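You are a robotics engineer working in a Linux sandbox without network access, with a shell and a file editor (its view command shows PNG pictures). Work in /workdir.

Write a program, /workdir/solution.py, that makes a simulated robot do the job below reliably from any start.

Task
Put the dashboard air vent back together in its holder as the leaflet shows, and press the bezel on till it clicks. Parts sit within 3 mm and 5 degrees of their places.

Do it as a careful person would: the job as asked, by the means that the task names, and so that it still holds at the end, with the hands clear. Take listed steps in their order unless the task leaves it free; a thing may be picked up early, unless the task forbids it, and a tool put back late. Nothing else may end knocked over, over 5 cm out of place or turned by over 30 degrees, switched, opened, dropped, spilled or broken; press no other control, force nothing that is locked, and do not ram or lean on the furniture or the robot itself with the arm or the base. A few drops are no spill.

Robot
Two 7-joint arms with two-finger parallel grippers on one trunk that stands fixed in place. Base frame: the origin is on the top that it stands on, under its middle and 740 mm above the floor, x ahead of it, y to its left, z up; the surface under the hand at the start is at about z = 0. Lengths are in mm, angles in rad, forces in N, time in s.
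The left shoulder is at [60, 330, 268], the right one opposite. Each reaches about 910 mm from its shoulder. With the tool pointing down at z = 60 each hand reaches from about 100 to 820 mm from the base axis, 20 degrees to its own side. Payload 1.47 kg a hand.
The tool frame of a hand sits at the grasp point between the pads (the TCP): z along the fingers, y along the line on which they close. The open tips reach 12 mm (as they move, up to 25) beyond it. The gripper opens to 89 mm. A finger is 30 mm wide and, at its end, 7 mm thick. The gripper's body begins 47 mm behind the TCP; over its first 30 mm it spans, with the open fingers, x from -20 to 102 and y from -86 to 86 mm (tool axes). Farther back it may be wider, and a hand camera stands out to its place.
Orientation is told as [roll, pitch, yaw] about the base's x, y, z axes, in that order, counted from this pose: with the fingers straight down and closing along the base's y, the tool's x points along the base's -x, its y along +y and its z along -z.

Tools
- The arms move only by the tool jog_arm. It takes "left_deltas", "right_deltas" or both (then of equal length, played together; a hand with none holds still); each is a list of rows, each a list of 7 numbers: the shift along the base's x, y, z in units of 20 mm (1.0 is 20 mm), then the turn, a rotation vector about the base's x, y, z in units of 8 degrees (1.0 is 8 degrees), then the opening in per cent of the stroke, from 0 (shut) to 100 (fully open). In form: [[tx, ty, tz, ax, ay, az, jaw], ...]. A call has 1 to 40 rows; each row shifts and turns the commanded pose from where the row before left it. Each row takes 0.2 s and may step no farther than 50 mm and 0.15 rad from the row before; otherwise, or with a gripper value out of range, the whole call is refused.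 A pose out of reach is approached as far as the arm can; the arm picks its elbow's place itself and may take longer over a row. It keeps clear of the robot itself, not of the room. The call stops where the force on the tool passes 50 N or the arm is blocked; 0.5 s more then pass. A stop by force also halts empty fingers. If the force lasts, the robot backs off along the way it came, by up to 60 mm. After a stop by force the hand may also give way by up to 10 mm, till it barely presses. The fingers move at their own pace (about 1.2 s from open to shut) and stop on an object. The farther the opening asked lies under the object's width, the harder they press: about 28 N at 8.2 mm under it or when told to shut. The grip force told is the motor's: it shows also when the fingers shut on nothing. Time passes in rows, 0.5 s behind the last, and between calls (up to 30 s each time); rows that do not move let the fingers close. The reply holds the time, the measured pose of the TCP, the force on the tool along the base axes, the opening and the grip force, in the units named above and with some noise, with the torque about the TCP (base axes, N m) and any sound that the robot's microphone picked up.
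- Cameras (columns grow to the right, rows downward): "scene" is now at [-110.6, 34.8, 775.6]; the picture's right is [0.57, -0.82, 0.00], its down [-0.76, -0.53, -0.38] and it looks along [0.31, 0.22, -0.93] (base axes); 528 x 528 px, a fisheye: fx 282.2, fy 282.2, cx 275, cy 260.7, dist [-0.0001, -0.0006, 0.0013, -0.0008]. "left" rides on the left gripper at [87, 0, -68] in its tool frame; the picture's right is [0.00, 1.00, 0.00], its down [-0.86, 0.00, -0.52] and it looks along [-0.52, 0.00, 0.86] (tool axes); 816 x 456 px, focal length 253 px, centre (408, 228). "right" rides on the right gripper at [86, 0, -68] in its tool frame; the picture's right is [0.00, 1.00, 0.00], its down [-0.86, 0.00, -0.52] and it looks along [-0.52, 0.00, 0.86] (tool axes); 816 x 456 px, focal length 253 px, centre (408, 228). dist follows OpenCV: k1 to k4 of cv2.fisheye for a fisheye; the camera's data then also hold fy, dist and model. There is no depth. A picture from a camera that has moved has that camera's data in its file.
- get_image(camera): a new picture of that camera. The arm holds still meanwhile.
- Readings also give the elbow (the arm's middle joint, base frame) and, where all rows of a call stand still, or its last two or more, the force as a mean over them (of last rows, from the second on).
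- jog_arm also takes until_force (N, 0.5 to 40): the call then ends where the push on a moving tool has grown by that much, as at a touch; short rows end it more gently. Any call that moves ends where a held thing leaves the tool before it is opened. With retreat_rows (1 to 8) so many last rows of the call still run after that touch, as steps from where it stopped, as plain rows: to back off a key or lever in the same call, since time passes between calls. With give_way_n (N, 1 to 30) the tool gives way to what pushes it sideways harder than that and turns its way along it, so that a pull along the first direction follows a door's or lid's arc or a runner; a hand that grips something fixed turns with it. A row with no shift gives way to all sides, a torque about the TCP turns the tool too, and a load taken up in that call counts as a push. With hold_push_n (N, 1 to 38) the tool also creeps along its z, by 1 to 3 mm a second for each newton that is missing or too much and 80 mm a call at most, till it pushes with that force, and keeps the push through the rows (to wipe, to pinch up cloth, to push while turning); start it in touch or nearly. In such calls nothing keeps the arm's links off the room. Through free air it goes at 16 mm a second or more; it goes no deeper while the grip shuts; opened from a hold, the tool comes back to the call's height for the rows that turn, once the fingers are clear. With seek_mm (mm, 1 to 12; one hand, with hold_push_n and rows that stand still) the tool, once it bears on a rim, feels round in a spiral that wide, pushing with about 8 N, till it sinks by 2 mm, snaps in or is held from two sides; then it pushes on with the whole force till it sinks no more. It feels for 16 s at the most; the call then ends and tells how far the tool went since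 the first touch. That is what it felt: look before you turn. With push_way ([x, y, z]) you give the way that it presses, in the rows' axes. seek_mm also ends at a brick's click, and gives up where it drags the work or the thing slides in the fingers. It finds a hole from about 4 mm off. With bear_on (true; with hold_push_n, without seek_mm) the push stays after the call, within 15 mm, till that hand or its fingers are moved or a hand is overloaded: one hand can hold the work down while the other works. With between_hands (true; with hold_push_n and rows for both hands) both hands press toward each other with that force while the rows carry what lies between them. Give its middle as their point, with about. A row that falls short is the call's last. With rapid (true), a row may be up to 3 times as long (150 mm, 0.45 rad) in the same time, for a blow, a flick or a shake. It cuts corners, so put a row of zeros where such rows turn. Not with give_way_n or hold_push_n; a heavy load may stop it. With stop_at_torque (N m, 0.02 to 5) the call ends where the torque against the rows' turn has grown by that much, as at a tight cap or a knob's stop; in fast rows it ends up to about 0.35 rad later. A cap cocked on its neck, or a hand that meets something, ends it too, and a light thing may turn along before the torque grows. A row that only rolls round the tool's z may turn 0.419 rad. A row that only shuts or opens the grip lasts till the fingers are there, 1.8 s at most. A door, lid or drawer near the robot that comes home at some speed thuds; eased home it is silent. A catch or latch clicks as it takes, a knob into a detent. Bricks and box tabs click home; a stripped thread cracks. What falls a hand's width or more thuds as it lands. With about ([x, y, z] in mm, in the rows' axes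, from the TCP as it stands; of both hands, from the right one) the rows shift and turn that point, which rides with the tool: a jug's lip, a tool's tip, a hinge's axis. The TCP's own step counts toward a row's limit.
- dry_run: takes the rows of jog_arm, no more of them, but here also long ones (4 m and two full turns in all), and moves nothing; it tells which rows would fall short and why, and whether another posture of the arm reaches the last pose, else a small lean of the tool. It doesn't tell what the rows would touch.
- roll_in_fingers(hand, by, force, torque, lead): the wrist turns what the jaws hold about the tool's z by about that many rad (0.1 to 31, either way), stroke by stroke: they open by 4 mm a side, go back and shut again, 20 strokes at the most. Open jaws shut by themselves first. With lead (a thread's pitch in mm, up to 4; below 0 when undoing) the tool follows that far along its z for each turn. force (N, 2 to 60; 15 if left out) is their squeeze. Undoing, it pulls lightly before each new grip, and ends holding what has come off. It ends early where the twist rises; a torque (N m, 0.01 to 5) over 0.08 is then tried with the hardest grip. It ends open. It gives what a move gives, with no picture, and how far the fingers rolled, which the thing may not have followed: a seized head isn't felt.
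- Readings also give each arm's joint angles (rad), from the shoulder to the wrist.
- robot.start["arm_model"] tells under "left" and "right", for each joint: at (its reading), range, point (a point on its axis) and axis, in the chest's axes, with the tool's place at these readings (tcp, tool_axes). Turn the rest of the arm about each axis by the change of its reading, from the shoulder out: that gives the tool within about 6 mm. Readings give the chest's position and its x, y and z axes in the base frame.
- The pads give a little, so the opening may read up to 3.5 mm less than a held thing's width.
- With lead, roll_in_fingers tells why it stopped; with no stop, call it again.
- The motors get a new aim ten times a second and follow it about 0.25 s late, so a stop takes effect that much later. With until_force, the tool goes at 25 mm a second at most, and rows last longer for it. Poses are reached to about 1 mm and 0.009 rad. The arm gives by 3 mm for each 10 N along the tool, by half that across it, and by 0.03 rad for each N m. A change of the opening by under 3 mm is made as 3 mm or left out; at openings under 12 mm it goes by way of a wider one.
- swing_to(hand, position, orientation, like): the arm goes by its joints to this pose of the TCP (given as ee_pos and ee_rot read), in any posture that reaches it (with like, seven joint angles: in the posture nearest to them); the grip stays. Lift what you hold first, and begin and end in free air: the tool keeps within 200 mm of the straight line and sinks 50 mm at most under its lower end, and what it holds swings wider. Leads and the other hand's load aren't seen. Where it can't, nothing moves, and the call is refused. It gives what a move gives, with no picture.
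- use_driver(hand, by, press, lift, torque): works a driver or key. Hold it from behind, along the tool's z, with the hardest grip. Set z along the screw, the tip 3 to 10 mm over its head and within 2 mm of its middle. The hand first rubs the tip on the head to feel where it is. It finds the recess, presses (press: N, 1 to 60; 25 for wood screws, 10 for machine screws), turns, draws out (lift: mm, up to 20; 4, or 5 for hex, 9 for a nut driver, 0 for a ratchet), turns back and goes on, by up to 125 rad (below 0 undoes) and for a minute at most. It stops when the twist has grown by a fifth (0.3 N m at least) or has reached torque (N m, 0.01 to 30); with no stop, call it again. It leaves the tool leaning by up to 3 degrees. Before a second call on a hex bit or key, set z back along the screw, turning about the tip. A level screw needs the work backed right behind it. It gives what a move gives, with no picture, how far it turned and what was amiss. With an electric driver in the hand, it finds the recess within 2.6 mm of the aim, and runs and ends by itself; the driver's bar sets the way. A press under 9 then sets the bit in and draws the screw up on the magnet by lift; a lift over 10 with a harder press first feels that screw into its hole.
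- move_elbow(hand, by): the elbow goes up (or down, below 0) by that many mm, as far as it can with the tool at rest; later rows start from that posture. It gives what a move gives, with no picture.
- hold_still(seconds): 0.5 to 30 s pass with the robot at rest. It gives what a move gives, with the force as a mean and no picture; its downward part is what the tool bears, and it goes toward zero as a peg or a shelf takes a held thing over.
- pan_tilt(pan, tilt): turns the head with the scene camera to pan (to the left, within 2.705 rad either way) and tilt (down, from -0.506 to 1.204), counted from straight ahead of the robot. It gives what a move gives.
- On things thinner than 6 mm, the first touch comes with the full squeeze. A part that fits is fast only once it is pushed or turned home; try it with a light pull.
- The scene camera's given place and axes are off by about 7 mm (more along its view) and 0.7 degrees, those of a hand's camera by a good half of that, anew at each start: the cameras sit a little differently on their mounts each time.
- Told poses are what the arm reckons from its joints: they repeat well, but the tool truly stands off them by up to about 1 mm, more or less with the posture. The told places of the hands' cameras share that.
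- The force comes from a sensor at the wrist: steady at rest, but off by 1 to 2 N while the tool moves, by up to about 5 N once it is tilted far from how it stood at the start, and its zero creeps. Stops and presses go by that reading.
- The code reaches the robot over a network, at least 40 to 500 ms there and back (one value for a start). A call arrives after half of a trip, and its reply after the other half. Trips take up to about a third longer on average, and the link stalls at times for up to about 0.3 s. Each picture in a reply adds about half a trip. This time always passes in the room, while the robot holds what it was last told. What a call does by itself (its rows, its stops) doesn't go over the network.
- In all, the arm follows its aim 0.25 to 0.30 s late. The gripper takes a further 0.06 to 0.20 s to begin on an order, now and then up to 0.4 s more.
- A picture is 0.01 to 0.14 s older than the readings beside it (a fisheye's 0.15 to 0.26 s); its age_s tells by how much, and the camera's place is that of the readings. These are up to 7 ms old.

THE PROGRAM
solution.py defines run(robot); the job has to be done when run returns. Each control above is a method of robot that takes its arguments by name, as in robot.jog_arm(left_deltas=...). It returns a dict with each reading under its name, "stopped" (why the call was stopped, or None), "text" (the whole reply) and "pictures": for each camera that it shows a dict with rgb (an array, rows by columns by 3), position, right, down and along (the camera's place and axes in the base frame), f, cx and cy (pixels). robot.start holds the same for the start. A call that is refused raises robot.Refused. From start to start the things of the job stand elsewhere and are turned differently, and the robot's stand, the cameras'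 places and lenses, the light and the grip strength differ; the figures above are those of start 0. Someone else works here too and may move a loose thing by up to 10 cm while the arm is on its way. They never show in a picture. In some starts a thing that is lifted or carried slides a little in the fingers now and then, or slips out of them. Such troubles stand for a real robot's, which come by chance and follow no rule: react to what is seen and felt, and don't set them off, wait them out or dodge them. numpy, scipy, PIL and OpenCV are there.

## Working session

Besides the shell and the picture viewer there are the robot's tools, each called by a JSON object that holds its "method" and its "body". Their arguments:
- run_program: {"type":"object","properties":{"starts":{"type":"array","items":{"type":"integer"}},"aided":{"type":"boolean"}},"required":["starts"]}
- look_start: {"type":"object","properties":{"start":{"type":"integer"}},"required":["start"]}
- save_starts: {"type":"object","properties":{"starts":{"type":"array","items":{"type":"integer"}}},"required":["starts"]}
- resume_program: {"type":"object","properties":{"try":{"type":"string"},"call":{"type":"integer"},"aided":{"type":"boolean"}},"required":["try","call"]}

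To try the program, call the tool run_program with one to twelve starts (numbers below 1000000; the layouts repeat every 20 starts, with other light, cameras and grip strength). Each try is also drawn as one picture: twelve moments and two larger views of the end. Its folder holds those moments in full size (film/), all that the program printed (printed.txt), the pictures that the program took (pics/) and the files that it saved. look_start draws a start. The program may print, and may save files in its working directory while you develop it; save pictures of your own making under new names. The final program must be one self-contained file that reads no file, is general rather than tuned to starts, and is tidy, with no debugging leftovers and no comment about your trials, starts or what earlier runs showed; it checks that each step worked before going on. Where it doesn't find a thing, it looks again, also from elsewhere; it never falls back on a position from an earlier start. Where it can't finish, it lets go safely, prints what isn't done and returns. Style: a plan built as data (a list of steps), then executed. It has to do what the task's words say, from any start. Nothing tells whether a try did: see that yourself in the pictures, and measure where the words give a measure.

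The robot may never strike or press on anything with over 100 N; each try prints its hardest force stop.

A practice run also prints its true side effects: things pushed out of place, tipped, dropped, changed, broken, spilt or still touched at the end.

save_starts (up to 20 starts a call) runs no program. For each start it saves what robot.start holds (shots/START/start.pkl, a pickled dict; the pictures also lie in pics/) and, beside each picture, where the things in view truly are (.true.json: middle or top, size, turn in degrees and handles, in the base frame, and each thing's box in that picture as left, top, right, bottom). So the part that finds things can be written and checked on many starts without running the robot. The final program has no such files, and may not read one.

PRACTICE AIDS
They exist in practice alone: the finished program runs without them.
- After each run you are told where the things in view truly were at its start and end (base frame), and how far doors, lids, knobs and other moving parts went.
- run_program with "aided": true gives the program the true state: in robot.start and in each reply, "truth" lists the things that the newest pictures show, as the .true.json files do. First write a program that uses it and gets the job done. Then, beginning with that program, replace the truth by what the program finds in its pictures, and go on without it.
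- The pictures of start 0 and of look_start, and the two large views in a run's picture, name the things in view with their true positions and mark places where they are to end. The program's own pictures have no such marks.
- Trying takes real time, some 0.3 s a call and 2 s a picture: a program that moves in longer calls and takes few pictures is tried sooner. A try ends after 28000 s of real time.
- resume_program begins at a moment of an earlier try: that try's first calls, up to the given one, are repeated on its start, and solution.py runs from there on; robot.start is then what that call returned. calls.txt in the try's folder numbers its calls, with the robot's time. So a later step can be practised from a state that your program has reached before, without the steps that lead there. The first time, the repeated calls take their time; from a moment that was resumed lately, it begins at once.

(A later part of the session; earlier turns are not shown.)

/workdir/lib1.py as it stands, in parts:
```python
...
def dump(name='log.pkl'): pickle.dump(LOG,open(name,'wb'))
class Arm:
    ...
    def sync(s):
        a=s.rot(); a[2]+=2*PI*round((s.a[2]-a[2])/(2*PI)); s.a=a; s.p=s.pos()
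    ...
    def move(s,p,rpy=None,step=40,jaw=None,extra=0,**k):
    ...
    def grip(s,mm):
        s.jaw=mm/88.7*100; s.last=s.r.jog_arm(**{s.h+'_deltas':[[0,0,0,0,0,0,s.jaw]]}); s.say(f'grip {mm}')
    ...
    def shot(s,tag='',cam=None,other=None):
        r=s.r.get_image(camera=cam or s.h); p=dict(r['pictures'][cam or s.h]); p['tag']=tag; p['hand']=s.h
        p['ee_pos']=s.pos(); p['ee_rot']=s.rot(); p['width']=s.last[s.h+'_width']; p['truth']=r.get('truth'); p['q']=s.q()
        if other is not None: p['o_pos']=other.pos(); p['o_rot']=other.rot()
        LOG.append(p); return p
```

```bash
cd /workdir && tail -60 runs/008_start0/printed.txt | cut -c1-420; cat runs/008_start0/calls.txt | tail -50 | cut -c1-200
```

```text
left to [250.  175.5 135. ] [-0.002 -0.005 -3.141] -> [249.6 175.  135.1] [ 0.    -0.005 -3.141] F [-0.3, -0.1, 0.0] T [0.0, -0.04, 0.0] w 5.6 0.1 None t 131.8 []
left to [250. 432. 130.] [ 0.     0.    -1.571] -> [249.5 432.3 130.7] [ 0.     0.005 -1.571] F [-0.2, 0.0, -0.2] T [-0.01, -0.04, 0.0] w 13.6 0.1 None t 134.9 []
left to [250. 432.  55.] [ 0.     0.    -1.571] -> [250.1 432.6  55.6] [-0.003  0.005 -1.574] F [-0.1, 0.0, 0.0] T [-0.02, -0.01, 0.0] w 13.6 0.2 None t 135.9 []
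left to [250.  432.   40.5] [ 0.     0.    -1.571] -> [249.5 432.1  40.9] [-0.002  0.005 -1.574] F [-0.2, -0.2, 0.0] T [0.02, -0.02, 0.0] w 13.6 0.1 None t 137.7 []
left grip 0 -> [249.4 432.1  40.9] [-0.002  0.005 -1.574] F [-0.1, 0.0, -0.2] T [-0.01, -0.01, 0.0] w 3.1 25.4 None t 138.9 []
left to [250. 432. 135.] [ 0.     0.    -1.571] -> [249.9 432.4 136.4] [-0.002  0.005 -1.573] F [0.0, 0.2, -0.4] T [-0.03, 0.0, -0.01] w 3.1 24.9 None t 140.6 []
left to [250.  196.5 135. ] [ 0.     0.    -3.142] -> [249.6 196.2 135.4] [-0.002  0.004  3.136] F [0.0, -0.1, 0.2] T [-0.01, 0.0, -0.01] w 3.1 25.3 None t 143.6 []
left to [250.  196.5 122. ] [ 0.     0.    -3.142] -> [249.9 197.1 122.5] [-0.002  0.004  3.14 ] F [-0.2, -0.1, 0.0] T [0.0, -0.02, 0.0] w 3.1 25.4 None t 145.2 []
left to [250.  196.5 100.5] [ 0.     0.    -3.142] -> [250.  196.7 100.5] [-0.002  0.004  3.14 ] F [-0.1, -0.4, -0.1] T [0.0, -0.01, 0.0] w 3.1 25.2 None t 148.0 []
left grip 6 -> [250.  196.8 100.4] [-0.002  0.004  3.14 ] F [-0.2, -0.1, 0.0] T [0.0, -0.03, 0.0] w 5.6 0.1 None t 149.3 []
left to [250.  196.5 135. ] [ 0.     0.    -3.142] -> [249.8 197.3 135.1] [0.    0.004 3.14 ] F [-0.2, 0.0, -0.2] T [-0.02, -0.03, -0.01] w 5.6 0.1 None t 150.9 []
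left to [205. 432. 130.] [ 0.     0.    -1.571] -> [203.6 432.3 130.7] [ 0.     0.005 -1.569] F [-0.2, 0.0, 0.0] T [-0.02, -0.02, 0.0] w 13.6 0.0 None t 154.0 []
left to [205. 432.  55.] [ 0.     0.    -1.571] -> [203.7 431.8  55.2] [ 0.     0.003 -1.573] F [-0.1, -0.2, 0.1] T [0.01, -0.02, 0.0] w 13.6 0.2 None t 155.0 []
left to [205.  432.   40.5] [ 0.     0.    -1.571] -> [203.3 432.1  40.4] [ 0.003  0.004 -1.572] F [-0.1, 0.1, 0.0] T [-0.03, -0.01, 0.0] w 13.6 0.1 None t 156.8 []
left grip 0 -> [204.2 432.6  40.8] [ 0.003  0.004 -1.572] F [0.1, -0.1, -0.2] T [-0.01, 0.02, -0.01] w 3.1 25.3 None t 158.2 []
left to [205. 432. 135.] [ 0.     0.    -1.571] -> [203.8 432.2 135.7] [ 0.003  0.004 -1.572] F [0.1, 0.2, -0.1] T [-0.04, 0.02, -0.01] w 3.1 24.9 None t 159.8 []
left to [250.  217.5 135. ] [ 0.     0.    -3.142] -> [250.  217.7 135.5] [-0.001  0.003 -3.14 ] F [0.1, 0.0, 0.1] T [-0.02, 0.02, -0.01] w 3.1 24.9 None t 162.8 []
left to [250.  217.5 122. ] [ 0.     0.    -3.142] -> [249.6 217.4 122.2] [-0.001  0.003 -3.138] F [-0.1, 0.0, 0.0] T [-0.01, -0.01, 0.0] w 3.1 24.9 None t 164.4 []
left to [250.  217.5 100.5] [ 0.     0.    -3.142] -> [249.7 217.4 100.1] [-0.001  0.003 -3.138] F [0.0, 0.0, 0.1] T [-0.02, 0.01, -0.01] w 3.1 25.1 None t 167.2 []
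left grip 6 -> [250.2 217.7 100.3] [0.    0.005 3.135] F [-0.3, 0.0, 0.1] T [-0.02, -0.04, -0.01] w 5.6 0.2 None t 168.6 []
left to [250.  217.5 135. ] [ 0.     0.    -3.142] -> [249.9 217.6 135. ] [0.002 0.005 3.136] F [0.0, -0.1, -0.1] T [0.0, 0.0, -0.01] w 5.6 0.0 None t 170.2 []
left to [280. 400. 200.] [ 0.     0.    -1.571] -> [279.8 400.4 200.2] [ 0.007  0.    -1.566] F [0.0, -0.1, -0.1] T [0.0, 0.0, -0.01] w 5.6 0.1 None t 173.3 []
right to [ 209. -194.   75.] [0. 0. 0.] -> [ 210.1 -193.8   75.7] [ 0.006 -0.003 -0.003] F [-0.4, 0.1, 0.3] T [-0.02, -0.05, 0.01] w 22.9 0.1 None t 174.5 []
right to [ 209. -194.   53.] [0. 0. 0.] -> [ 209.9 -193.7   52.7] [ 0.004  0.    -0.004] F [-0.3, 0.0, 0.4] T [0.0, -0.05, 0.01] w 22.9 0.2 None t 176.9 []
right grip 0 -> [ 209.8 -193.7   52.7] [ 0.004  0.    -0.004] F [-0.1, -0.1, 0.5] T [0.04, -0.02, 0.01] w 12.1 28.0 None t 178.4 []
right to [ 209. -194.  140.] [0. 0. 0.] -> [ 209.6 -193.9  139.9] [ 0.004  0.    -0.004] F [-0.1, 0.1, 0.0] T [0.0, -0.01, 0.0] w 12.1 28.3 None t 180.1 []
right to [250.3  84.  140. ] [0. 0. 0.] -> [250.5  84.  139.5] [ 0.004  0.    -0.004] F [-0.1, -0.3, 0.1] T [0.04, -0.02, 0.01] w 12.1 27.7 None t 183.1 []
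right to [250.3  84.  125. ] [0. 0. 0.] -> [251.3  84.6 125.2] [ 0.004 -0.002 -0.004] F [0.5, -0.1, 0.2] T [0.02, 0.07, 0.01] w 12.1 27.8 None t 185.5 []
right to [250.3  84.  107. ] [0. 0. 0.] -> [251.   84.6 108.5] [ 0.004  0.    -0.004] F [0.2, 0.1, 0.6] T [-0.01, 0.0, 0.0] w 12.1 27.8 stopped in row 9 (right hand): the force on the tool changed by as much as was asked; the commanded pose now lies on the row's line, as far along as the tool got t 188.3 ["stopped in row 9 (right hand): the force on the tool changed by as much as was asked; the commanded pose now lie
right grip 18 -> [251.   84.6 108.4] [ 0.004  0.    -0.004] F [0.2, 0.2, 0.5] T [-0.02, 0.02, 0.0] w 18.0 0.1 None t 189.5 []
right to [250.3  84.  140. ] [ 0.004  0.    -0.004] -> [250.2  83.9 139.9] [ 0.005 -0.002 -0.004] F [0.0, 0.0, -0.1] T [0.0, 0.0, 0.0] w 18.0 0.0 None t 190.9 []
right to [290. 150. 130.] [ 0.004  0.    -0.004] -> [290.1 150.  130.2] [ 0.004 -0.002 -0.005] F [0.0, -0.3, 0.3] T [0.04, 0.0, 0.0] w 88.7 0.0 None t 192.5 []
right to [ 301. -110.  130.] [ 0.     0.    -1.571] -> [ 300.3 -110.6  129.5] [ 0.    -0.003 -1.569] F [0.1, -0.2, 0.1] T [0.03, 0.02, 0.01] w 66.0 0.1 None t 195.6 []
right to [ 301. -110.   45.] [ 0.     0.    -1.571] -> [ 301.  -110.1   45.1] [-0.001 -0.003 -1.569] F [0.0, 0.1, 0.2] T [-0.01, -0.01, 0.01] w 66.0 0.0 None t 196.8 []
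right to [ 301. -110.   28.] [ 0.     0.    -1.571] -> [ 300.4 -110.    28.3] [ 0.    -0.002 -1.569] F [0.1, -0.1, 0.2] T [0.02, 0.01, 0.0] w 66.0 0.1 None t 199.2 []
right grip 0 -> [ 300.4 -109.9   28.4] [ 0.    -0.003 -1.569] F [0.6, 0.1, 0.5] T [0.0, 0.07, 0.01] w 60.1 27.3 None t 201.1 []
right to [ 301. -110.  180.] [ 0.     0.    -1.571] -> [ 300.1 -111.   180.5] [ 0.    -0.002 -1.569] F [0.2, -0.3, -0.1] T [0.05, 0.03, 0.0] w 60.1 27.4 None t 203.4 []
left swing [300. 300. 250.] [ 0.     0.    -1.571] [-0.113 -0.869  0.178  2.655  0.141  1.346  1.543] -> [300.  300.2 250. ] [ 0.004 -0.004 -1.569] F [0.0, 0.0, 0.2] T [-0.02, 0.0, 0.0] w 5.6 0.1 None t 207.7 []
left to [300. 135. 170.] [ 0.    -1.    -1.571] -> [300.  135.1 169.9] [ 0.005 -1.    -1.573] F [-0.5, 0.1, 0.2] T [-0.02, -0.06, 0.03] w 88.7 0.0 None t 210.0 []
right to [300. -30. 200.] [0. 0. 0.] -> [299.3 -30.3 200.7] [-0.002 -0.002 -0.004] F [0.2, 0.0, 0.0] T [0.0, 0.02, 0.01] w 60.1 26.8 None t 213.0 []
right to [300. -30. 200.] [ 0.     0.    -0.785] -> [299.6 -30.1 200.2] [-0.002  0.    -0.786] F [-0.3, 0.2, 0.2] T [-0.02, -0.04, 0.0] w 60.1 26.3 None t 214.9 []
right to [300. -50. 180.] [ 0.     0.    -1.571] -> [299.9 -49.8 180.5] [ 0.002  0.002 -1.569] F [-0.1, -0.3, -0.3] T [0.04, -0.03, 0.01] w 60.1 26.6 None t 216.9 []
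left to [300. 450. 250.] [ 0.     0.    -1.571] -> [299.8 450.5 250.8] [-0.002 -0.002 -1.569] F [0.0, -0.2, 0.0] T [0.02, 0.0, -0.01] w 88.7 0.1 None t 219.4 []
right to [250.3 150.  150. ] [ 0.     0.    -1.571] -> [249.5 150.2 149.6] [ 0.    -0.002 -1.569] F [0.1, -0.3, -0.3] T [0.05, 0.0, 0.01] w 60.1 27.0 None t 221.4 []
right to [250.3 150.  125. ] [ 0.     0.    -1.571] -> [249.6 150.3 125.5] [ 0.    -0.002 -1.569] F [0.2, -0.3, -0.2] T [0.05, 0.03, 0.0] w 60.1 26.1 None t 223.8 []
right to [250.3 150.   90. ] [ 0.     0.    -1.571] -> [249.3 150.4 110.3] [ 0.    -0.004 -1.569] F [0.0, -0.1, 1.0] T [-0.07, -0.02, 0.01] w 60.1 26.7 stopped in row 13 (right hand): the force on the tool changed by as much as was asked; the commanded pose now lies on the row's line, as far along as the tool got t 227.1 ["stopped in row 13 (right hand): the force on the tool changed by as much as was asked; the comm
right grip 70 -> [249.8 149.8 110.2] [ 0.    -0.004 -1.569] F [-0.1, 0.0, 0.4] T [0.0, -0.01, 0.01] w 70.1 0.1 None t 228.4 []
right to [249.3 150.4 140.3] [ 0.    -0.004 -1.569] -> [249.4 149.9 140. ] [ 0.002 -0.004 -1.569] F [-0.2, -0.2, 0.6] T [0.03, -0.04, 0.0] w 70.1 0.1 None t 229.2 []
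right grip 44 -> [249.4 150.  140.2] [ 0.    -0.004 -1.569] F [0.3, 0.1, 0.2] T [0.0, 0.04, 0.0] w 44.0 0.0 None t 230.8 []
right to [249.3 150.4 110.3] [ 0.    -0.004 -1.569] -> [249.5 150.2 116.1] [ 0.    -0.004 -1.569] F [0.1, 0.1, 1.0] T [0.04, 0.01, 0.0] w 44.0 0.0 stopped in row 14 (right hand): the force on the tool changed by as much as was asked; the commanded pose now lies on the row's line, as far along as the tool got t 234.1 ["stopped in row 14 (right hand): the force on the tool changed by as much as was asked; the commanded
right to [249.5 150.2 114.6] [ 0.    -0.004 -1.569] -> [249.6 150.4 116. ] [ 0.    -0.002 -1.569] F [0.4, -0.2, 2.9] T [0.07, 0.05, 0.0] w 44.0 0.1 None t 235.3 []
right to [249.5 150.2 113.1] [ 0.    -0.004 -1.569] -> [249.8 150.6 115.9] [ 0.    -0.002 -1.569] F [-0.3, -2.5, 7.0] T [0.02, 0.07, 0.0] w 44.0 0.3 None t 236.5 []
right to [249.5 150.2 111.6] [ 0.    -0.004 -1.569] -> [249.8 150.8 115.8] [ 0.    -0.002 -1.569] F [-0.4, -3.5, 9.2] T [-0.02, 0.12, 0.0] w 44.3 0.6 None t 237.7 []
right to [249.5 150.2 110.1] [ 0.    -0.004 -1.569] -> [249.6 150.9 115.6] [ 0.002 -0.002 -1.569] F [-0.4, -5.0, 12.9] T [0.0, 0.1, 0.0] w 45.0 1.9 None t 238.9 []
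right to [249.5 150.2 108.6] [ 0.    -0.004 -1.569] -> [249.7 150.9 115.6] [ 0.002  0.    -1.569] F [-0.9, -4.1, 14.3] T [-0.06, 0.13, 0.0] w 45.0 2.4 None t 240.1 []
right to [249.5 150.2 107.1] [ 0.    -0.004 -1.569] -> [250.  151.3 115.5] [-0.002  0.002 -1.569] F [-1.5, -5.8, 18.4] T [-0.26, 0.2, -0.02] w 43.1 4.2 None t 241.8 []
right to [249.5 150.2 105.6] [ 0.    -0.004 -1.569] -> [250.3 151.3 115.5] [-0.004  0.002 -1.569] F [-1.8, -6.7, 20.7] T [-0.24, 0.22, -0.03] w 42.8 3.9 None t 243.0 []
right to [249.5 150.2 104.1] [ 0.    -0.004 -1.569] -> [250.7 151.3 115.5] [-0.004  0.002 -1.569] F [-1.9, -7.6, 22.6] T [-0.3, 0.28, -0.02] w 43.1 4.8 None t 244.2 []
right to [250. 150. 150.] [ 0.    -0.004 -1.569] -> [250.2 149.  149.5] [ 0.002  0.    -1.569] F [0.2, -0.4, 0.1] T [0.06, 0.01, 0.0] w 44.3 0.0 stopped in row 2 (right hand): the held thing left the tool; the commanded pose is now the measured one t 245.2 ['stopped in row 2 (right hand): the held thing left the tool; the commanded pose is now the measured one']
right to [290. 150. 130.] [0. 0. 0.] -> [290.5 150.2 130.2] [0.002 0.002 0.   ] F [0.0, 0.0, 0.5] T [0.0, 0.0, 0.0] w 88.7 0.0 None t 248.5 []
93 177.0 s get_image
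94 178.4 s jog_arm
95 178.5 s get_image
96 180.1 s jog_arm
97 183.1 s jog_arm
98 185.5 s jog_arm
99 185.6 s get_image
100 188.3 s jog_arm
101 189.5 s jog_arm
102 190.9 s jog_arm
103 192.5 s jog_arm
104 192.5 s get_image
105 195.6 s jog_arm
106 196.8 s jog_arm
107 199.2 s jog_arm
108 199.3 s get_image
109 201.1 s jog_arm
110 201.2 s get_image
111 203.4 s jog_arm
112 207.7 s swing_to
113 210.0 s jog_arm
114 213.0 s jog_arm
115 213.1 s get_image
116 214.9 s jog_arm
117 215.1 s get_image
118 216.9 s jog_arm
119 217.0 s get_image
120 219.4 s jog_arm
121 221.4 s jog_arm
122 223.8 s jog_arm
123 223.9 s get_image
124 227.1 s jog_arm
125 227.2 s get_image
126 228.4 s jog_arm
127 229.2 s jog_arm
128 229.3 s get_image
129 230.8 s jog_arm
130 234.1 s jog_arm
131 235.3 s jog_arm
132 236.5 s jog_arm
133 237.7 s jog_arm
134 238.9 s jog_arm
135 240.1 s jog_arm
136 241.8 s jog_arm
137 243.0 s jog_arm
138 244.2 s jog_arm
139 245.2 s jog_arm
140 245.3 s get_image
141 248.5 s jog_arm
142 248.6 s get_image
```

View /workdir/runs/008_start0/film.png

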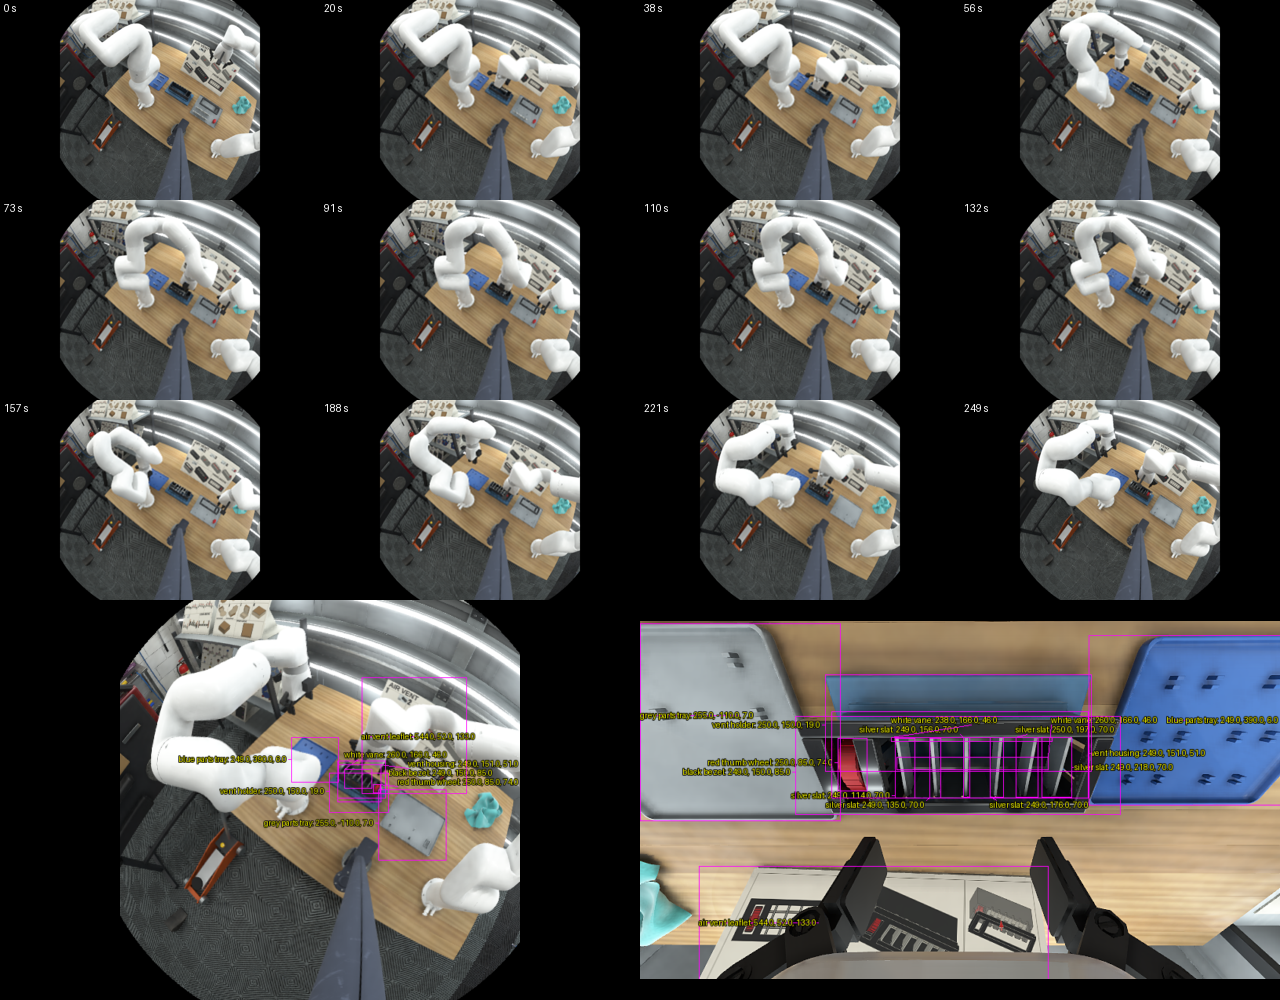

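```bash
cd /workdir && cat shots/0/pics/000_scene.true.json | head -c 5000; ls runs/008_start0/pics | head -50; ls runs/002_start8
```

```text
{"time_s": 0.0, "things": [{"name": "silver slat", "centre": [205.0, 432.0, 15.0], "size": [52.0, 4.0, 22.0], "yaw": -90.0, "tilt": 0, "foot_top_z": [4.0, 26.0]}, {"name": "silver slat", "centre": [250.0, 432.0, 15.0], "size": [52.0, 4.0, 22.0], "yaw": -90.0, "tilt": 0, "foot_top_z": [4.0, 26.0]}, {"name": "silver slat", "centre": [295.0, 432.0, 15.0], "size": [52.0, 4.0, 22.0], "yaw": -90.0, "tilt": 0, "foot_top_z": [4.0, 26.0]}, {"name": "silver slat", "centre": [205.0, 348.0, 15.0], "size": [52.0, 4.0, 22.0], "yaw": -90.0, "tilt": 0, "foot_top_z": [4.0, 26.0]}, {"name": "silver slat", "centre": [250.0, 348.0, 15.0], "size": [52.0, 4.0, 22.0], "yaw": -90.0, "tilt": 0, "foot_top_z": [4.0, 26.0], "box": [254, 208, 269, 218]}, {"name": "silver slat", "centre": [295.0, 348.0, 15.0], "size": [52.0, 4.0, 22.0], "yaw": -90.0, "tilt": 0, "foot_top_z": [4.0, 26.0]}, {"name": "white vane", "centre": [187.0, -76.0, 15.0], "size": [132.0, 4.0, 22.0], "yaw": -90.0, "tilt": 0, "foot_top_z": [4.0, 26.0], "box": [350, 291, 390, 320]}, {"name": "white vane", "centre": [227.0, -76.0, 15.0], "size": [132.0, 4.0, 22.0], "yaw": -90.0, "tilt": 0, "foot_top_z": [4.0, 26.0], "box": [357, 280, 396, 308]}, {"name": "red thumb wheel", "centre": [209.0, -194.0, 22.0], "size": [30.0, 35.0, 36.0], "yaw": -90.0, "tilt": 5, "foot_top_z": [2.0, 42.0], "box": [402, 314, 412, 327]}, {"name": "black bezel", "centre": [301.0, -110.0, 11.0], "size": [172.0, 60.0, 14.0], "yaw": -90.0, "tilt": 0, "foot_top_z": [4.0, 18.0], "box": [367, 257, 423, 306]}, {"name": "air vent leaflet", "centre": [544.0, 52.0, 133.0], "size": [420.0, 193.0, 265.0], "yaw": -93.0, "tilt": 0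, "foot_top_z": [0.0, 265.0], "box": [314, 101, 480, 255]}, {"name": "vent housing", "centre": [250.0, 150.0, 51.0], "size": [166.0, 54.0, 62.0], "yaw": -90.0, "tilt": 0, "foot_top_z": [20.0, 82.0], "box": [287, 214, 349, 266]}, {"name": "vent holder", "centre": [250.0, 150.0, 19.0], "size": [210.0, 104.0, 38.0], "yaw": -90.0, "tilt": 0, "foot_top_z": [0.0, 38.0], "box": [276, 217, 354, 280]}, {"name": "grey parts tray", "centre": [255.0, -110.0, 7.0], "size": [230.0, 180.0, 13.0], "yaw": -90.0, "tilt": 0, "foot_top_z": [0.0, 13.0], "box": [341, 250, 430, 343]}, {"name": "garage door section", "centre": [826.0, 39.0, 427.0], "moves": "turns", "axis": [0.0, -1.0, 0.0], "pivot": [820.0, 50.0, 205.0], "now": -0.0, "shut_open": [0.0, 95.0], "box": [3, -12, 592, 208]}]}000_left.json
000_left.png
000_right.json
000_right.png
000_scene.json
000_scene.png
041_left.json
041_left.png
046_left.json
046_left.png
114_left.json
114_left.png
119_right.json
119_right.png
121_right.json
121_right.png
125_right.json
125_right.png
131_right.json
131_right.png
136_right.json
136_right.png
138_right.json
138_right.png
144_left.json
144_left.png
146_left.json
146_left.png
148_left.json
148_left.png
153_right.json
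153_right.png
155_right.json
155_right.png
158_right.json
158_right.png
171_right.json
171_right.png
174_right.json
174_right.png
pics
```

```bash
cd /workdir && cat lib1.py > solution.py && cat >> solution.py <<'EOF'
def run(robot):
  try:
    print(robot.start['text'])
    print([k for k in robot.start])
    A=Arm(robot,'right'); A.jaw=70/.887
    A.grip(44)
    A.move([250,150,119],step=4)
    r=A.move([250,150,112],step=1.5,until_force=3); print(r['text'])
    for F in (15,25,32,38):
        r=robot.jog_arm(right_deltas=[[0,0,0,0,0,0,A.jaw]]*12,hold_push_n=F); A.last=r; print(F, r['text']); print([k for k in r])
        print([ (t['name'],t['centre']) for t in r.get('truth',[]) if 'bezel' in t['name']])
    A.sync(); A.move(A.p+[0,0,30]); A.shot('end')
  finally: dump()
EOF
```

```text
(no output)
```

{"method": "resume_program", "body": {"try": "008_start0", "call": 127, "aided": true}}

```text
start 0: the program ran to its end; ended at 246 s after 9 calls; force stops 0; side effects: none; picture: runs/009_start0/film.png
truly, at the start (base frame, mm): silver slat middle [205.0, 432.0, 15.0], turned -90.0 degrees; silver slat middle [250.0, 432.0, 15.0], turned -90.0 degrees; silver slat middle [295.0, 432.0, 15.0], turned -90.0 degrees; silver slat middle [205.0, 348.0, 15.0], turned -90.0 degrees; silver slat middle [250.0, 348.0, 15.0], turned -90.0 degrees; silver slat middle [295.0, 348.0, 15.0], turned -90.0 degrees; white vane middle [187.0, -76.0, 15.0], turned -90.0 degrees; white vane middle [227.0, -76.0, 15.0], turned -90.0 degrees; red thumb wheel middle [209.0, -194.0, 22.0], turned -90.0 degrees; black bezel middle [301.0, -110.0, 11.0], turned -90.0 degrees; air vent leaflet middle [544.0, 52.0, 133.0], turned -93.0 degrees; vent housing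 middle [250.0, 150.0, 51.0], turned -90.0 degrees; vent holder middle [250.0, 150.0, 19.0], turned -90.0 degrees; grey parts tray middle [255.0, -110.0, 7.0], turned -90.0 degrees; garage door section middle [826.0, 39.0, 427.0], turned to -0.0 degrees (shut 0.0, open 95.0)
truly, at the end (base frame, mm): silver slat middle [249.0, 217.0, 70.0], turned 180.0 degrees; silver slat middle [249.0, 197.0, 70.0], turned 180.0 degrees; silver slat middle [249.0, 176.0, 70.0], turned 180.0 degrees; silver slat middle [249.0, 155.0, 70.0], turned 180.0 degrees; silver slat middle [249.0, 134.0, 70.0], turned 180.0 degrees; silver slat middle [249.0, 113.0, 70.0], turned 180.0 degrees; white vane middle [238.0, 166.0, 46.0], turned -90.0 degrees; white vane middle [260.0, 165.0, 46.0], turned -90.0 degrees; red thumb wheel middle [249.0, 84.0, 74.0], turned -90.0 degrees; black bezel middle [249.0, 150.0, 84.0], turned -90.0 degrees; vent housing middle [249.0, 150.0, 51.0], turned -90.0 degrees; vent holder middle [250.0, 150.0, 19.0], turned -90.0 degrees; blue parts tray middle [249.0, 390.0, 6.0], turned -90.0 degrees; grey parts tray middle [255.0, -110.0, 7.0], turned -90.0 degrees; air vent leaflet middle [544.0, 52.0, 133.0], turned -93.0 degrees
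truly, parts that move: garage door section turns from 0 (shut) to 95 (open) degrees: -0 at the start, -0 to -0 on the way, -0 at the end
e: 6.5
right_joint angles: [0.469, 0.407, 0.782, 1.995, -0.36, 0.885, -0.131]
right_elbow: [177.0, -228.9, 522.1]
right joints allow a turn about the tool's z of: [3.316, -3.316]
chest position: [0.0, 0.0, 268.1]
chest axes: [[1.0, 0.0, 0.0003], [0.0, 1.0, 0.0002], [-0.0003, -0.0002, 1.0]]
head pan, tilt: [0.613, 1.182]
['stopped', 'text', 'time_s', 'left_ee_pos', 'left_ee_rot', 'left_wrist_force', 'left_mean force', 'left_torque', 'left_width', 'left_finger_force', 'left_joint angles', 'left_elbow', 'right_ee_pos', 'right_ee_rot', 'right_wrist_force', 'right_mean force', 'right_torque', 'right_width', 'right_finger_force', 'right_joint angles', 'right_elbow', "right joints allow a turn about the tool's z of", 'chest position', 'chest axes', 'head pan, tilt', 'truth', 'pictures']
[('black bezel', [250.0, 151.0, 84.0])]
38 time_s: 244.8
left_ee_pos: [299.8, 450.4, 249.9]
left_ee_rot: [-0.002, 0.0, -1.569]
left_wrist_force: [0.0, 0.0, 0.1]
left_mean force: [-0.02, 0.0, 0.16]
left_torque: [-0.01, 0.0, 0.0]
left_width: 88.7
left_finger_force: 0.1
left_joint angles: [-0.304, -0.742, -0.127, 2.595, -0.091, 1.288, 1.199]
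left_elbow: [-94.2, 289.1, 519.2]
right_ee_pos: [257.5, 151.9, 103.9]
right_ee_rot: [0.021, 0.002, -1.576]
right_wrist_force: [1.0, -0.3, 0.4]
right_mean force: [-2.84, -13.01, 31.34]
right_torque: [-0.01, 0.14, 0.0]
right_width: 46.5
right_finger_force: 0.2
right_joint angles: [0.494, 0.422, 0.75, 2.0, -0.405, 0.857, -0.098]
right_elbow: [180.0, -225.0, 519.0]
right joints allow a turn about the tool's z of: [3.316, -3.316]
chest position: [0.1, 0.0, 268.1]
chest axes: [[1.0, 0.0, 0.0], [0.0, 1.0, 0.0], [0.0, 0.0, 1.0]]
head pan, tilt: [0.613, 1.182]
stopped in row 7 (right hand): the held thing left the tool; the commanded pose is now the measured one
['stopped', 'text', 'time_s', 'left_ee_pos', 'left_ee_rot', 'left_wrist_force', 'left_mean force', 'left_torque', 'left_width', 'left_finger_force', 'left_joint angles', 'left_elbow', 'right_ee_pos', 'right_ee_rot', 'right_wrist_force', 'right_mean force', 'right_torque', 'right_width', 'right_finger_force', 'right_joint angles', 'right_elbow', "right joints allow a turn about the tool's z of", 'chest position', 'chest axes', 'head pan, tilt', 'stopped in row 7 (right hand)', 'truth', 'pictures']
[('black bezel', [249.0, 151.0, 84.0])]
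right to [257.5 151.9 133.9] [ 0.021  0.002 -1.576] -> [259.6 153.1 134.5] [ 0.015  0.002 -1.576] F [0.2, -0.1, 0.5] T [0.02, 0.02, 0.0] w 44.3 0.0 None t 246.2 []
```

```bash
cd /workdir && grep -v -E "^(left_|chest|head|right_elbow|right joints|\['stopped)" runs/009_start0/printed.txt | cut -c1-300
```

```text
time_s: 229.2
right_ee_pos: [249.4, 150.0, 139.9]
right_ee_rot: [0.002, -0.003, -1.569]
right_wrist_force: [-0.2, -0.2, 0.6]
right_torque: [0.03, -0.04, 0.0]
right_width: 70.1
right_finger_force: 0.1
right_joint angles: [0.447, 0.354, 0.812, 1.979, -0.319, 0.941, -0.152]
right grip 44 -> [249.4 150.1 140.2] [ 0.002 -0.003 -1.569] F [0.2, 0.1, 0.2] T [-0.01, 0.03, 0.0] w 44.0 0.1 None t 230.7 []
right to [250. 150. 119.] [ 0.002 -0.003 -1.569] -> [249.8 149.7 118.8] [ 0.    -0.003 -1.569] F [-0.1, 0.0, 0.2] T [0.01, -0.03, 0.0] w 44.0 0.0 None t 232.5 []
right to [250. 150. 112.] [ 0.002 -0.003 -1.569] -> [249.7 150.2 116. ] [ 0.    -0.003 -1.569] F [0.3, -0.2, 0.8] T [0.02, 0.04, 0.0] w 44.0 0.1 stopped in row 4 (right hand): the force on the tool changed by as much as was asked; the commanded pose now lies on the row's line, as far along as the to
time_s: 233.9
right_ee_pos: [249.7, 150.2, 116.0]
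right_ee_rot: [0.0, -0.003, -1.569]
right_wrist_force: [0.3, -0.2, 0.8]
right_torque: [0.02, 0.04, 0.0]
right_width: 44.0
right_finger_force: 0.1
right_joint angles: [0.471, 0.398, 0.784, 1.998, -0.363, 0.888, -0.124]
stopped in row 4 (right hand): the force on the tool changed by as much as was asked; the commanded pose now lies on the row's line, as far along as the tool got
15 time_s: 236.9
right_ee_pos: [250.3, 151.5, 116.1]
right_ee_rot: [0.0, 0.002, -1.569]
right_wrist_force: [-1.3, -5.4, 16.2]
right_mean force: [-1.34, -4.89, 14.66]
right_torque: [-0.22, 0.18, 0.03]
right_width: 41.2
right_finger_force: 1.9
right_joint angles: [0.471, 0.401, 0.782, 1.997, -0.363, 0.885, -0.124]
[('black bezel', [250.0, 151.0, 85.0])]
25 time_s: 239.9
right_ee_pos: [250.5, 151.4, 114.6]
right_ee_rot: [-0.004, 0.002, -1.569]
right_wrist_force: [-2.5, -10.3, 24.7]
right_mean force: [-2.39, -9.94, 24.24]
right_torque: [-0.28, 0.35, 0.03]
right_width: 41.9
right_finger_force: 4.7
right_joint angles: [0.471, 0.405, 0.782, 1.997, -0.361, 0.883, -0.127]
heard: snap
[('black bezel', [250.0, 151.0, 84.0])]
32 time_s: 242.9
right_ee_pos: [250.8, 151.4, 114.4]
right_ee_rot: [-0.007, 0.0, -1.569]
right_wrist_force: [-3.3, -13.7, 31.5]
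right_mean force: [-3.36, -13.83, 31.71]
right_torque: [-0.37, 0.5, 0.02]
right_width: 42.8
right_finger_force: 6.5
right_joint angles: [0.469, 0.407, 0.782, 1.995, -0.36, 0.885, -0.131]
[('black bezel', [250.0, 151.0, 84.0])]
38 time_s: 244.8
right_ee_pos: [257.5, 151.9, 103.9]
right_ee_rot: [0.021, 0.002, -1.576]
right_wrist_force: [1.0, -0.3, 0.4]
right_mean force: [-2.84, -13.01, 31.34]
right_torque: [-0.01, 0.14, 0.0]
right_width: 46.5
right_finger_force: 0.2
right_joint angles: [0.494, 0.422, 0.75, 2.0, -0.405, 0.857, -0.098]
stopped in row 7 (right hand): the held thing left the tool; the commanded pose is now the measured one
[('black bezel', [249.0, 151.0, 84.0])]
right to [257.5 151.9 133.9] [ 0.021  0.002 -1.576] -> [259.6 153.1 134.5] [ 0.015  0.002 -1.576] F [0.2, -0.1, 0.5] T [0.02, 0.02, 0.0] w 44.3 0.0 None t 246.2 []
```

View /workdir/runs/009_start0/film.png

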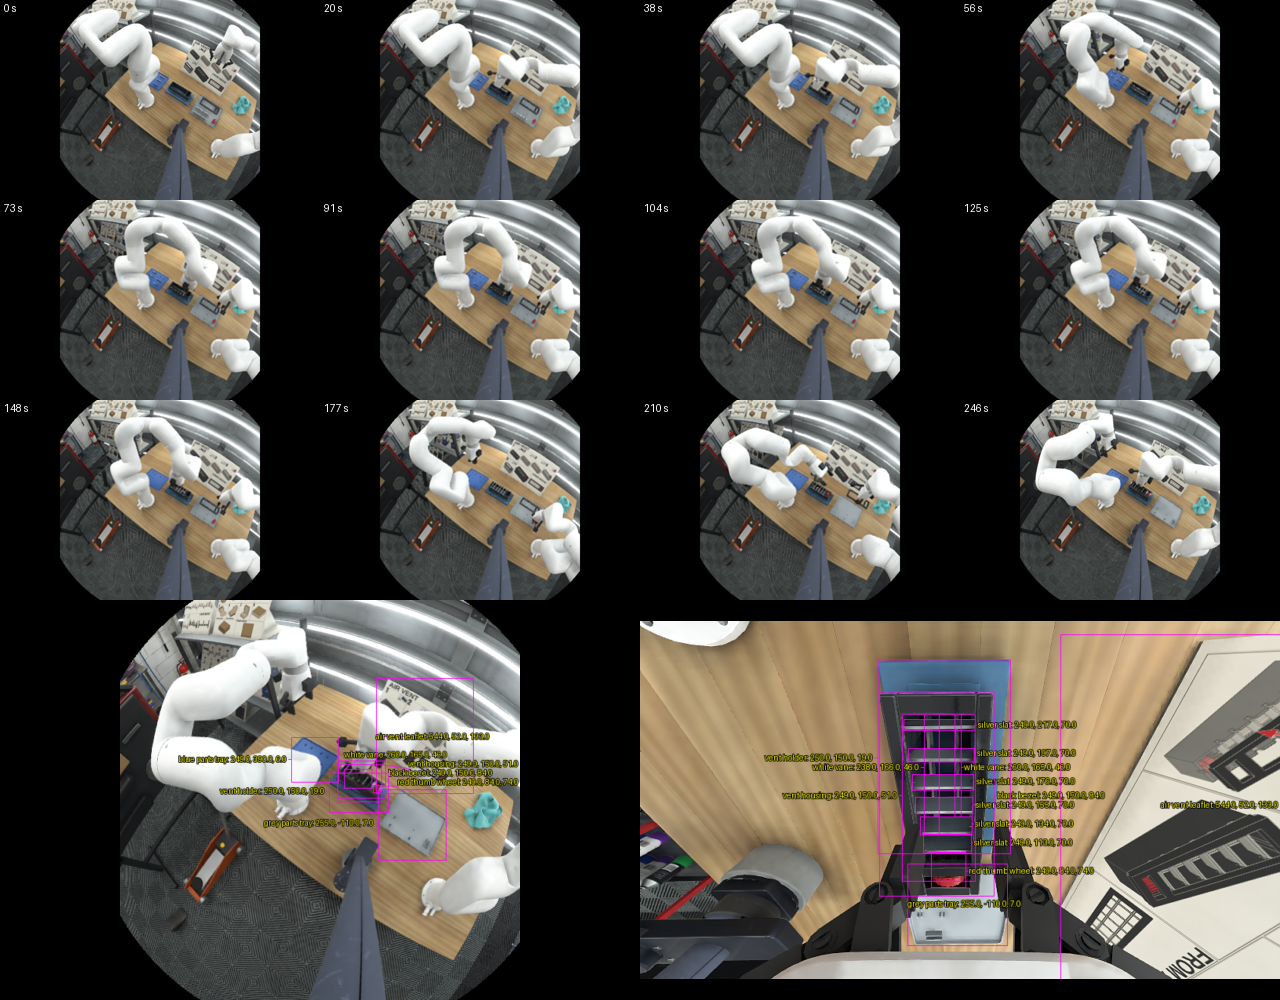

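```bash
cd /workdir && df -h . | tail -1 && python3 - <<'EOF'
import json,pickle,numpy as np,glob
for s in range(20):
    T={}
    for c in('scene','left','right'):
        for x in json.load(open(f'shots/{s}/pics/000_{c}.true.json'))['things']:
            T[(x['name'],tuple(x['centre']))]=x
    g=lambda n:[(v['centre'][0],v['centre'][1],v.get('yaw')) for k,v in T.items() if n in k[0]]
    sl=g('slat'); 
    near=min(sl,key=lambda p:np.hypot(p[0]-60,p[1]-330)) if sl else None
    print(s,'H',g('housing'),'nsl',len(sl),'near',near,round(np.hypot(near[0]-60,near[1]-330)) if near else '','bt',g('blue'),'gt',g('grey'),'W',g('wheel'),'B',g('bezel'),'L',g('leaflet'))
EOF
grep "swing" runs/008_start0/printed.txt | cut -c1-200
```

```text
/dev/vda        252G  1.7G   80G   3% /
0 H [(250.0, 150.0, -90.0)] nsl 6 near (205.0, 348.0, -90.0) 146 bt [] gt [(255.0, -110.0, -90.0)] W [(209.0, -194.0, -90.0)] B [(301.0, -110.0, -90.0)] L [(544.0, 52.0, -93.0)]
1 H [(250.0, 150.0, -90.0)] nsl 6 near (205.0, 348.0, -90.0) 146 bt [] gt [(255.0, -111.0, -87.0)] W [(214.0, -197.0, -87.0)] B [(301.0, -108.0, -87.0)] L [(537.0, 152.0, -97.0)]
2 H [(250.0, 150.0, -90.0)] nsl 6 near (205.0, 348.0, -90.0) 146 bt [] gt [(255.0, -110.0, -90.0)] W [(209.0, -194.0, -90.0)] B [(301.0, -110.0, -90.0)] L [(530.0, 138.0, -102.0)]
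3 H [(250.0, 150.0, -90.0)] nsl 6 near (198.0, 353.0, -86.0) 140 bt [] gt [(255.0, -122.0, -89.0)] W [(210.0, -206.0, -89.0)] B [(301.0, -121.0, -89.0)] L [(551.0, 147.0, -85.0)]
4 H [(250.0, 150.0, -90.0)] nsl 6 near (200.0, 351.0, -94.0) 142 bt [] gt [(255.0, -110.0, -90.0)] W [(209.0, -194.0, -90.0)] B [(301.0, -110.0, -90.0)] L [(546.0, 122.0, -86.0)]
5 H [(250.0, 150.0, -90.0)] nsl 6 near (205.0, 348.0, -90.0) 146 bt [] gt [(256.0, -111.0, -89.0)] W [(210.0, -196.0, -89.0)] B [(302.0, -111.0, -89.0)] L [(545.0, 240.0, -88.0)]
6 H [(250.0, 150.0, -90.0)] nsl 6 near (208.0, 340.0, -78.0) 148 bt [] gt [(255.0, -110.0, -90.0)] W [(209.0, -194.0, -90.0)] B [(301.0, -110.0, -90.0)] L [(544.0, 159.0, -98.0)]
7 H [(250.0, 150.0, -90.0)] nsl 6 near (206.0, 351.0, -89.0) 148 bt [] gt [(255.0, -110.0, -90.0)] W [(209.0, -194.0, -90.0)] B [(301.0, -110.0, -90.0)] L [(543.0, 185.0, -93.0)]
8 H [(250.0, 150.0, -90.0)] nsl 6 near (206.0, 342.0, -84.0) 146 bt [] gt [(255.0, -110.0, -90.0)] W [(209.0, -194.0, -90.0)] B [(293.0, -120.0, -103.0)] L [(531.0, 150.0, -97.0)]
9 H [(250.0, 150.0, -90.0)] nsl 6 near (202.0, 346.0, -84.0) 143 bt [] gt [(255.0, -110.0, -90.0)] W [(209.0, -194.0, -90.0)] B [(293.0, -126.0, -81.0)] L [(554.0, 76.0, -88.0)]
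10 H [(250.0, 150.0, -90.0)] nsl 6 near (200.0, 348.0, -89.0) 141 bt [] gt [(255.0, -123.0, -77.0)] W [(229.0, -215.0, -77.0)] B [(300.0, -113.0, -77.0)] L [(539.0, 74.0, -92.0)]
11 H [(250.0, 150.0, -90.0)] nsl 6 near (200.0, 351.0, -91.0) 142 bt [] gt [(256.0, -108.0, -90.0)] W [(210.0, -192.0, -90.0)] B [(302.0, -107.0, -90.0)] L [(548.0, 187.0, -90.0)]
12 H [(250.0, 150.0, -90.0)] nsl 6 near (205.0, 348.0, -90.0) 146 bt [] gt [(255.0, -110.0, -90.0)] W [(209.0, -194.0, -90.0)] B [(301.0, -110.0, -90.0)] L [(535.0, 250.0, -89.0)]
13 H [(250.0, 150.0, -90.0)] nsl 6 near (205.0, 348.0, -90.0) 146 bt [] gt [(255.0, -110.0, -90.0)] W [(209.0, -194.0, -90.0)] B [(301.0, -110.0, -90.0)] L [(537.0, 125.0, -98.0)]
14 H [(250.0, 150.0, -90.0)] nsl 6 near (205.0, 348.0, -90.0) 146 bt [] gt [(255.0, -110.0, -90.0)] W [(209.0, -194.0, -90.0)] B [(301.0, -110.0, -90.0)] L [(539.0, 28.0, -92.0)]
15 H [(250.0, 250.0, -90.0)] nsl 6 near (195.0, 454.0, -94.0) 183 bt [] gt [(255.0, -10.0, -90.0)] W [(209.0, -94.0, -90.0)] B [(301.0, -10.0, -90.0)] L [(561.0, 270.0, -92.0)]
16 H [(200.0, 250.0, -90.0)] nsl 6 near (155.0, 448.0, -90.0) 151 bt [] gt [(214.0, -23.0, -67.0)] W [(204.0, -118.0, -67.0)] B [(256.0, -5.0, -67.0)] L [(512.0, 170.0, -87.0)]
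17 H [(250.0, 150.0, -90.0)] nsl 6 near (192.0, 357.0, -101.0) 135 bt [] gt [(255.0, -110.0, -90.0)] W [(209.0, -194.0, -90.0)] B [(301.0, -110.0, -90.0)] L [(550.0, 95.0, -86.0)]
18 H [(250.0, 150.0, -90.0)] nsl 6 near (205.0, 348.0, -90.0) 146 bt [] gt [(255.0, -110.0, -90.0)] W [(209.0, -194.0, -90.0)] B [(301.0, -110.0, -90.0)] L [(550.0, 151.0, -84.0)]
19 H [(200.0, 250.0, -90.0)] nsl 6 near (143.0, 459.0, -95.0) 153 bt [(191.0, 497.0, -95.0)] gt [(205.0, -10.0, -90.0)] W [(159.0, -94.0, -90.0)] B [(251.0, -10.0, -90.0)] L [(485.0, 321.0, -81.0)]
left swing [250. 390. 150.] [ 0.     0.    -1.571] [ 0.756 -0.485 -0.789  2.611  2.716 -0.932 -1.279] -> [250.  390.  149.9] [ 0.     0.    -1.573] F [0.1, -0.2, -0.1] T [0.02, 0.03, -0.01] w 13.3 0.0
left swing [300. 300. 250.] [ 0.     0.    -1.571] [-0.113 -0.869  0.178  2.655  0.141  1.346  1.543] -> [300.  300.2 250. ] [ 0.004 -0.004 -1.569] F [0.0, 0.0, 0.2] T [-0.02, 0.0, 0.0] w 5.6 0.1 None
```

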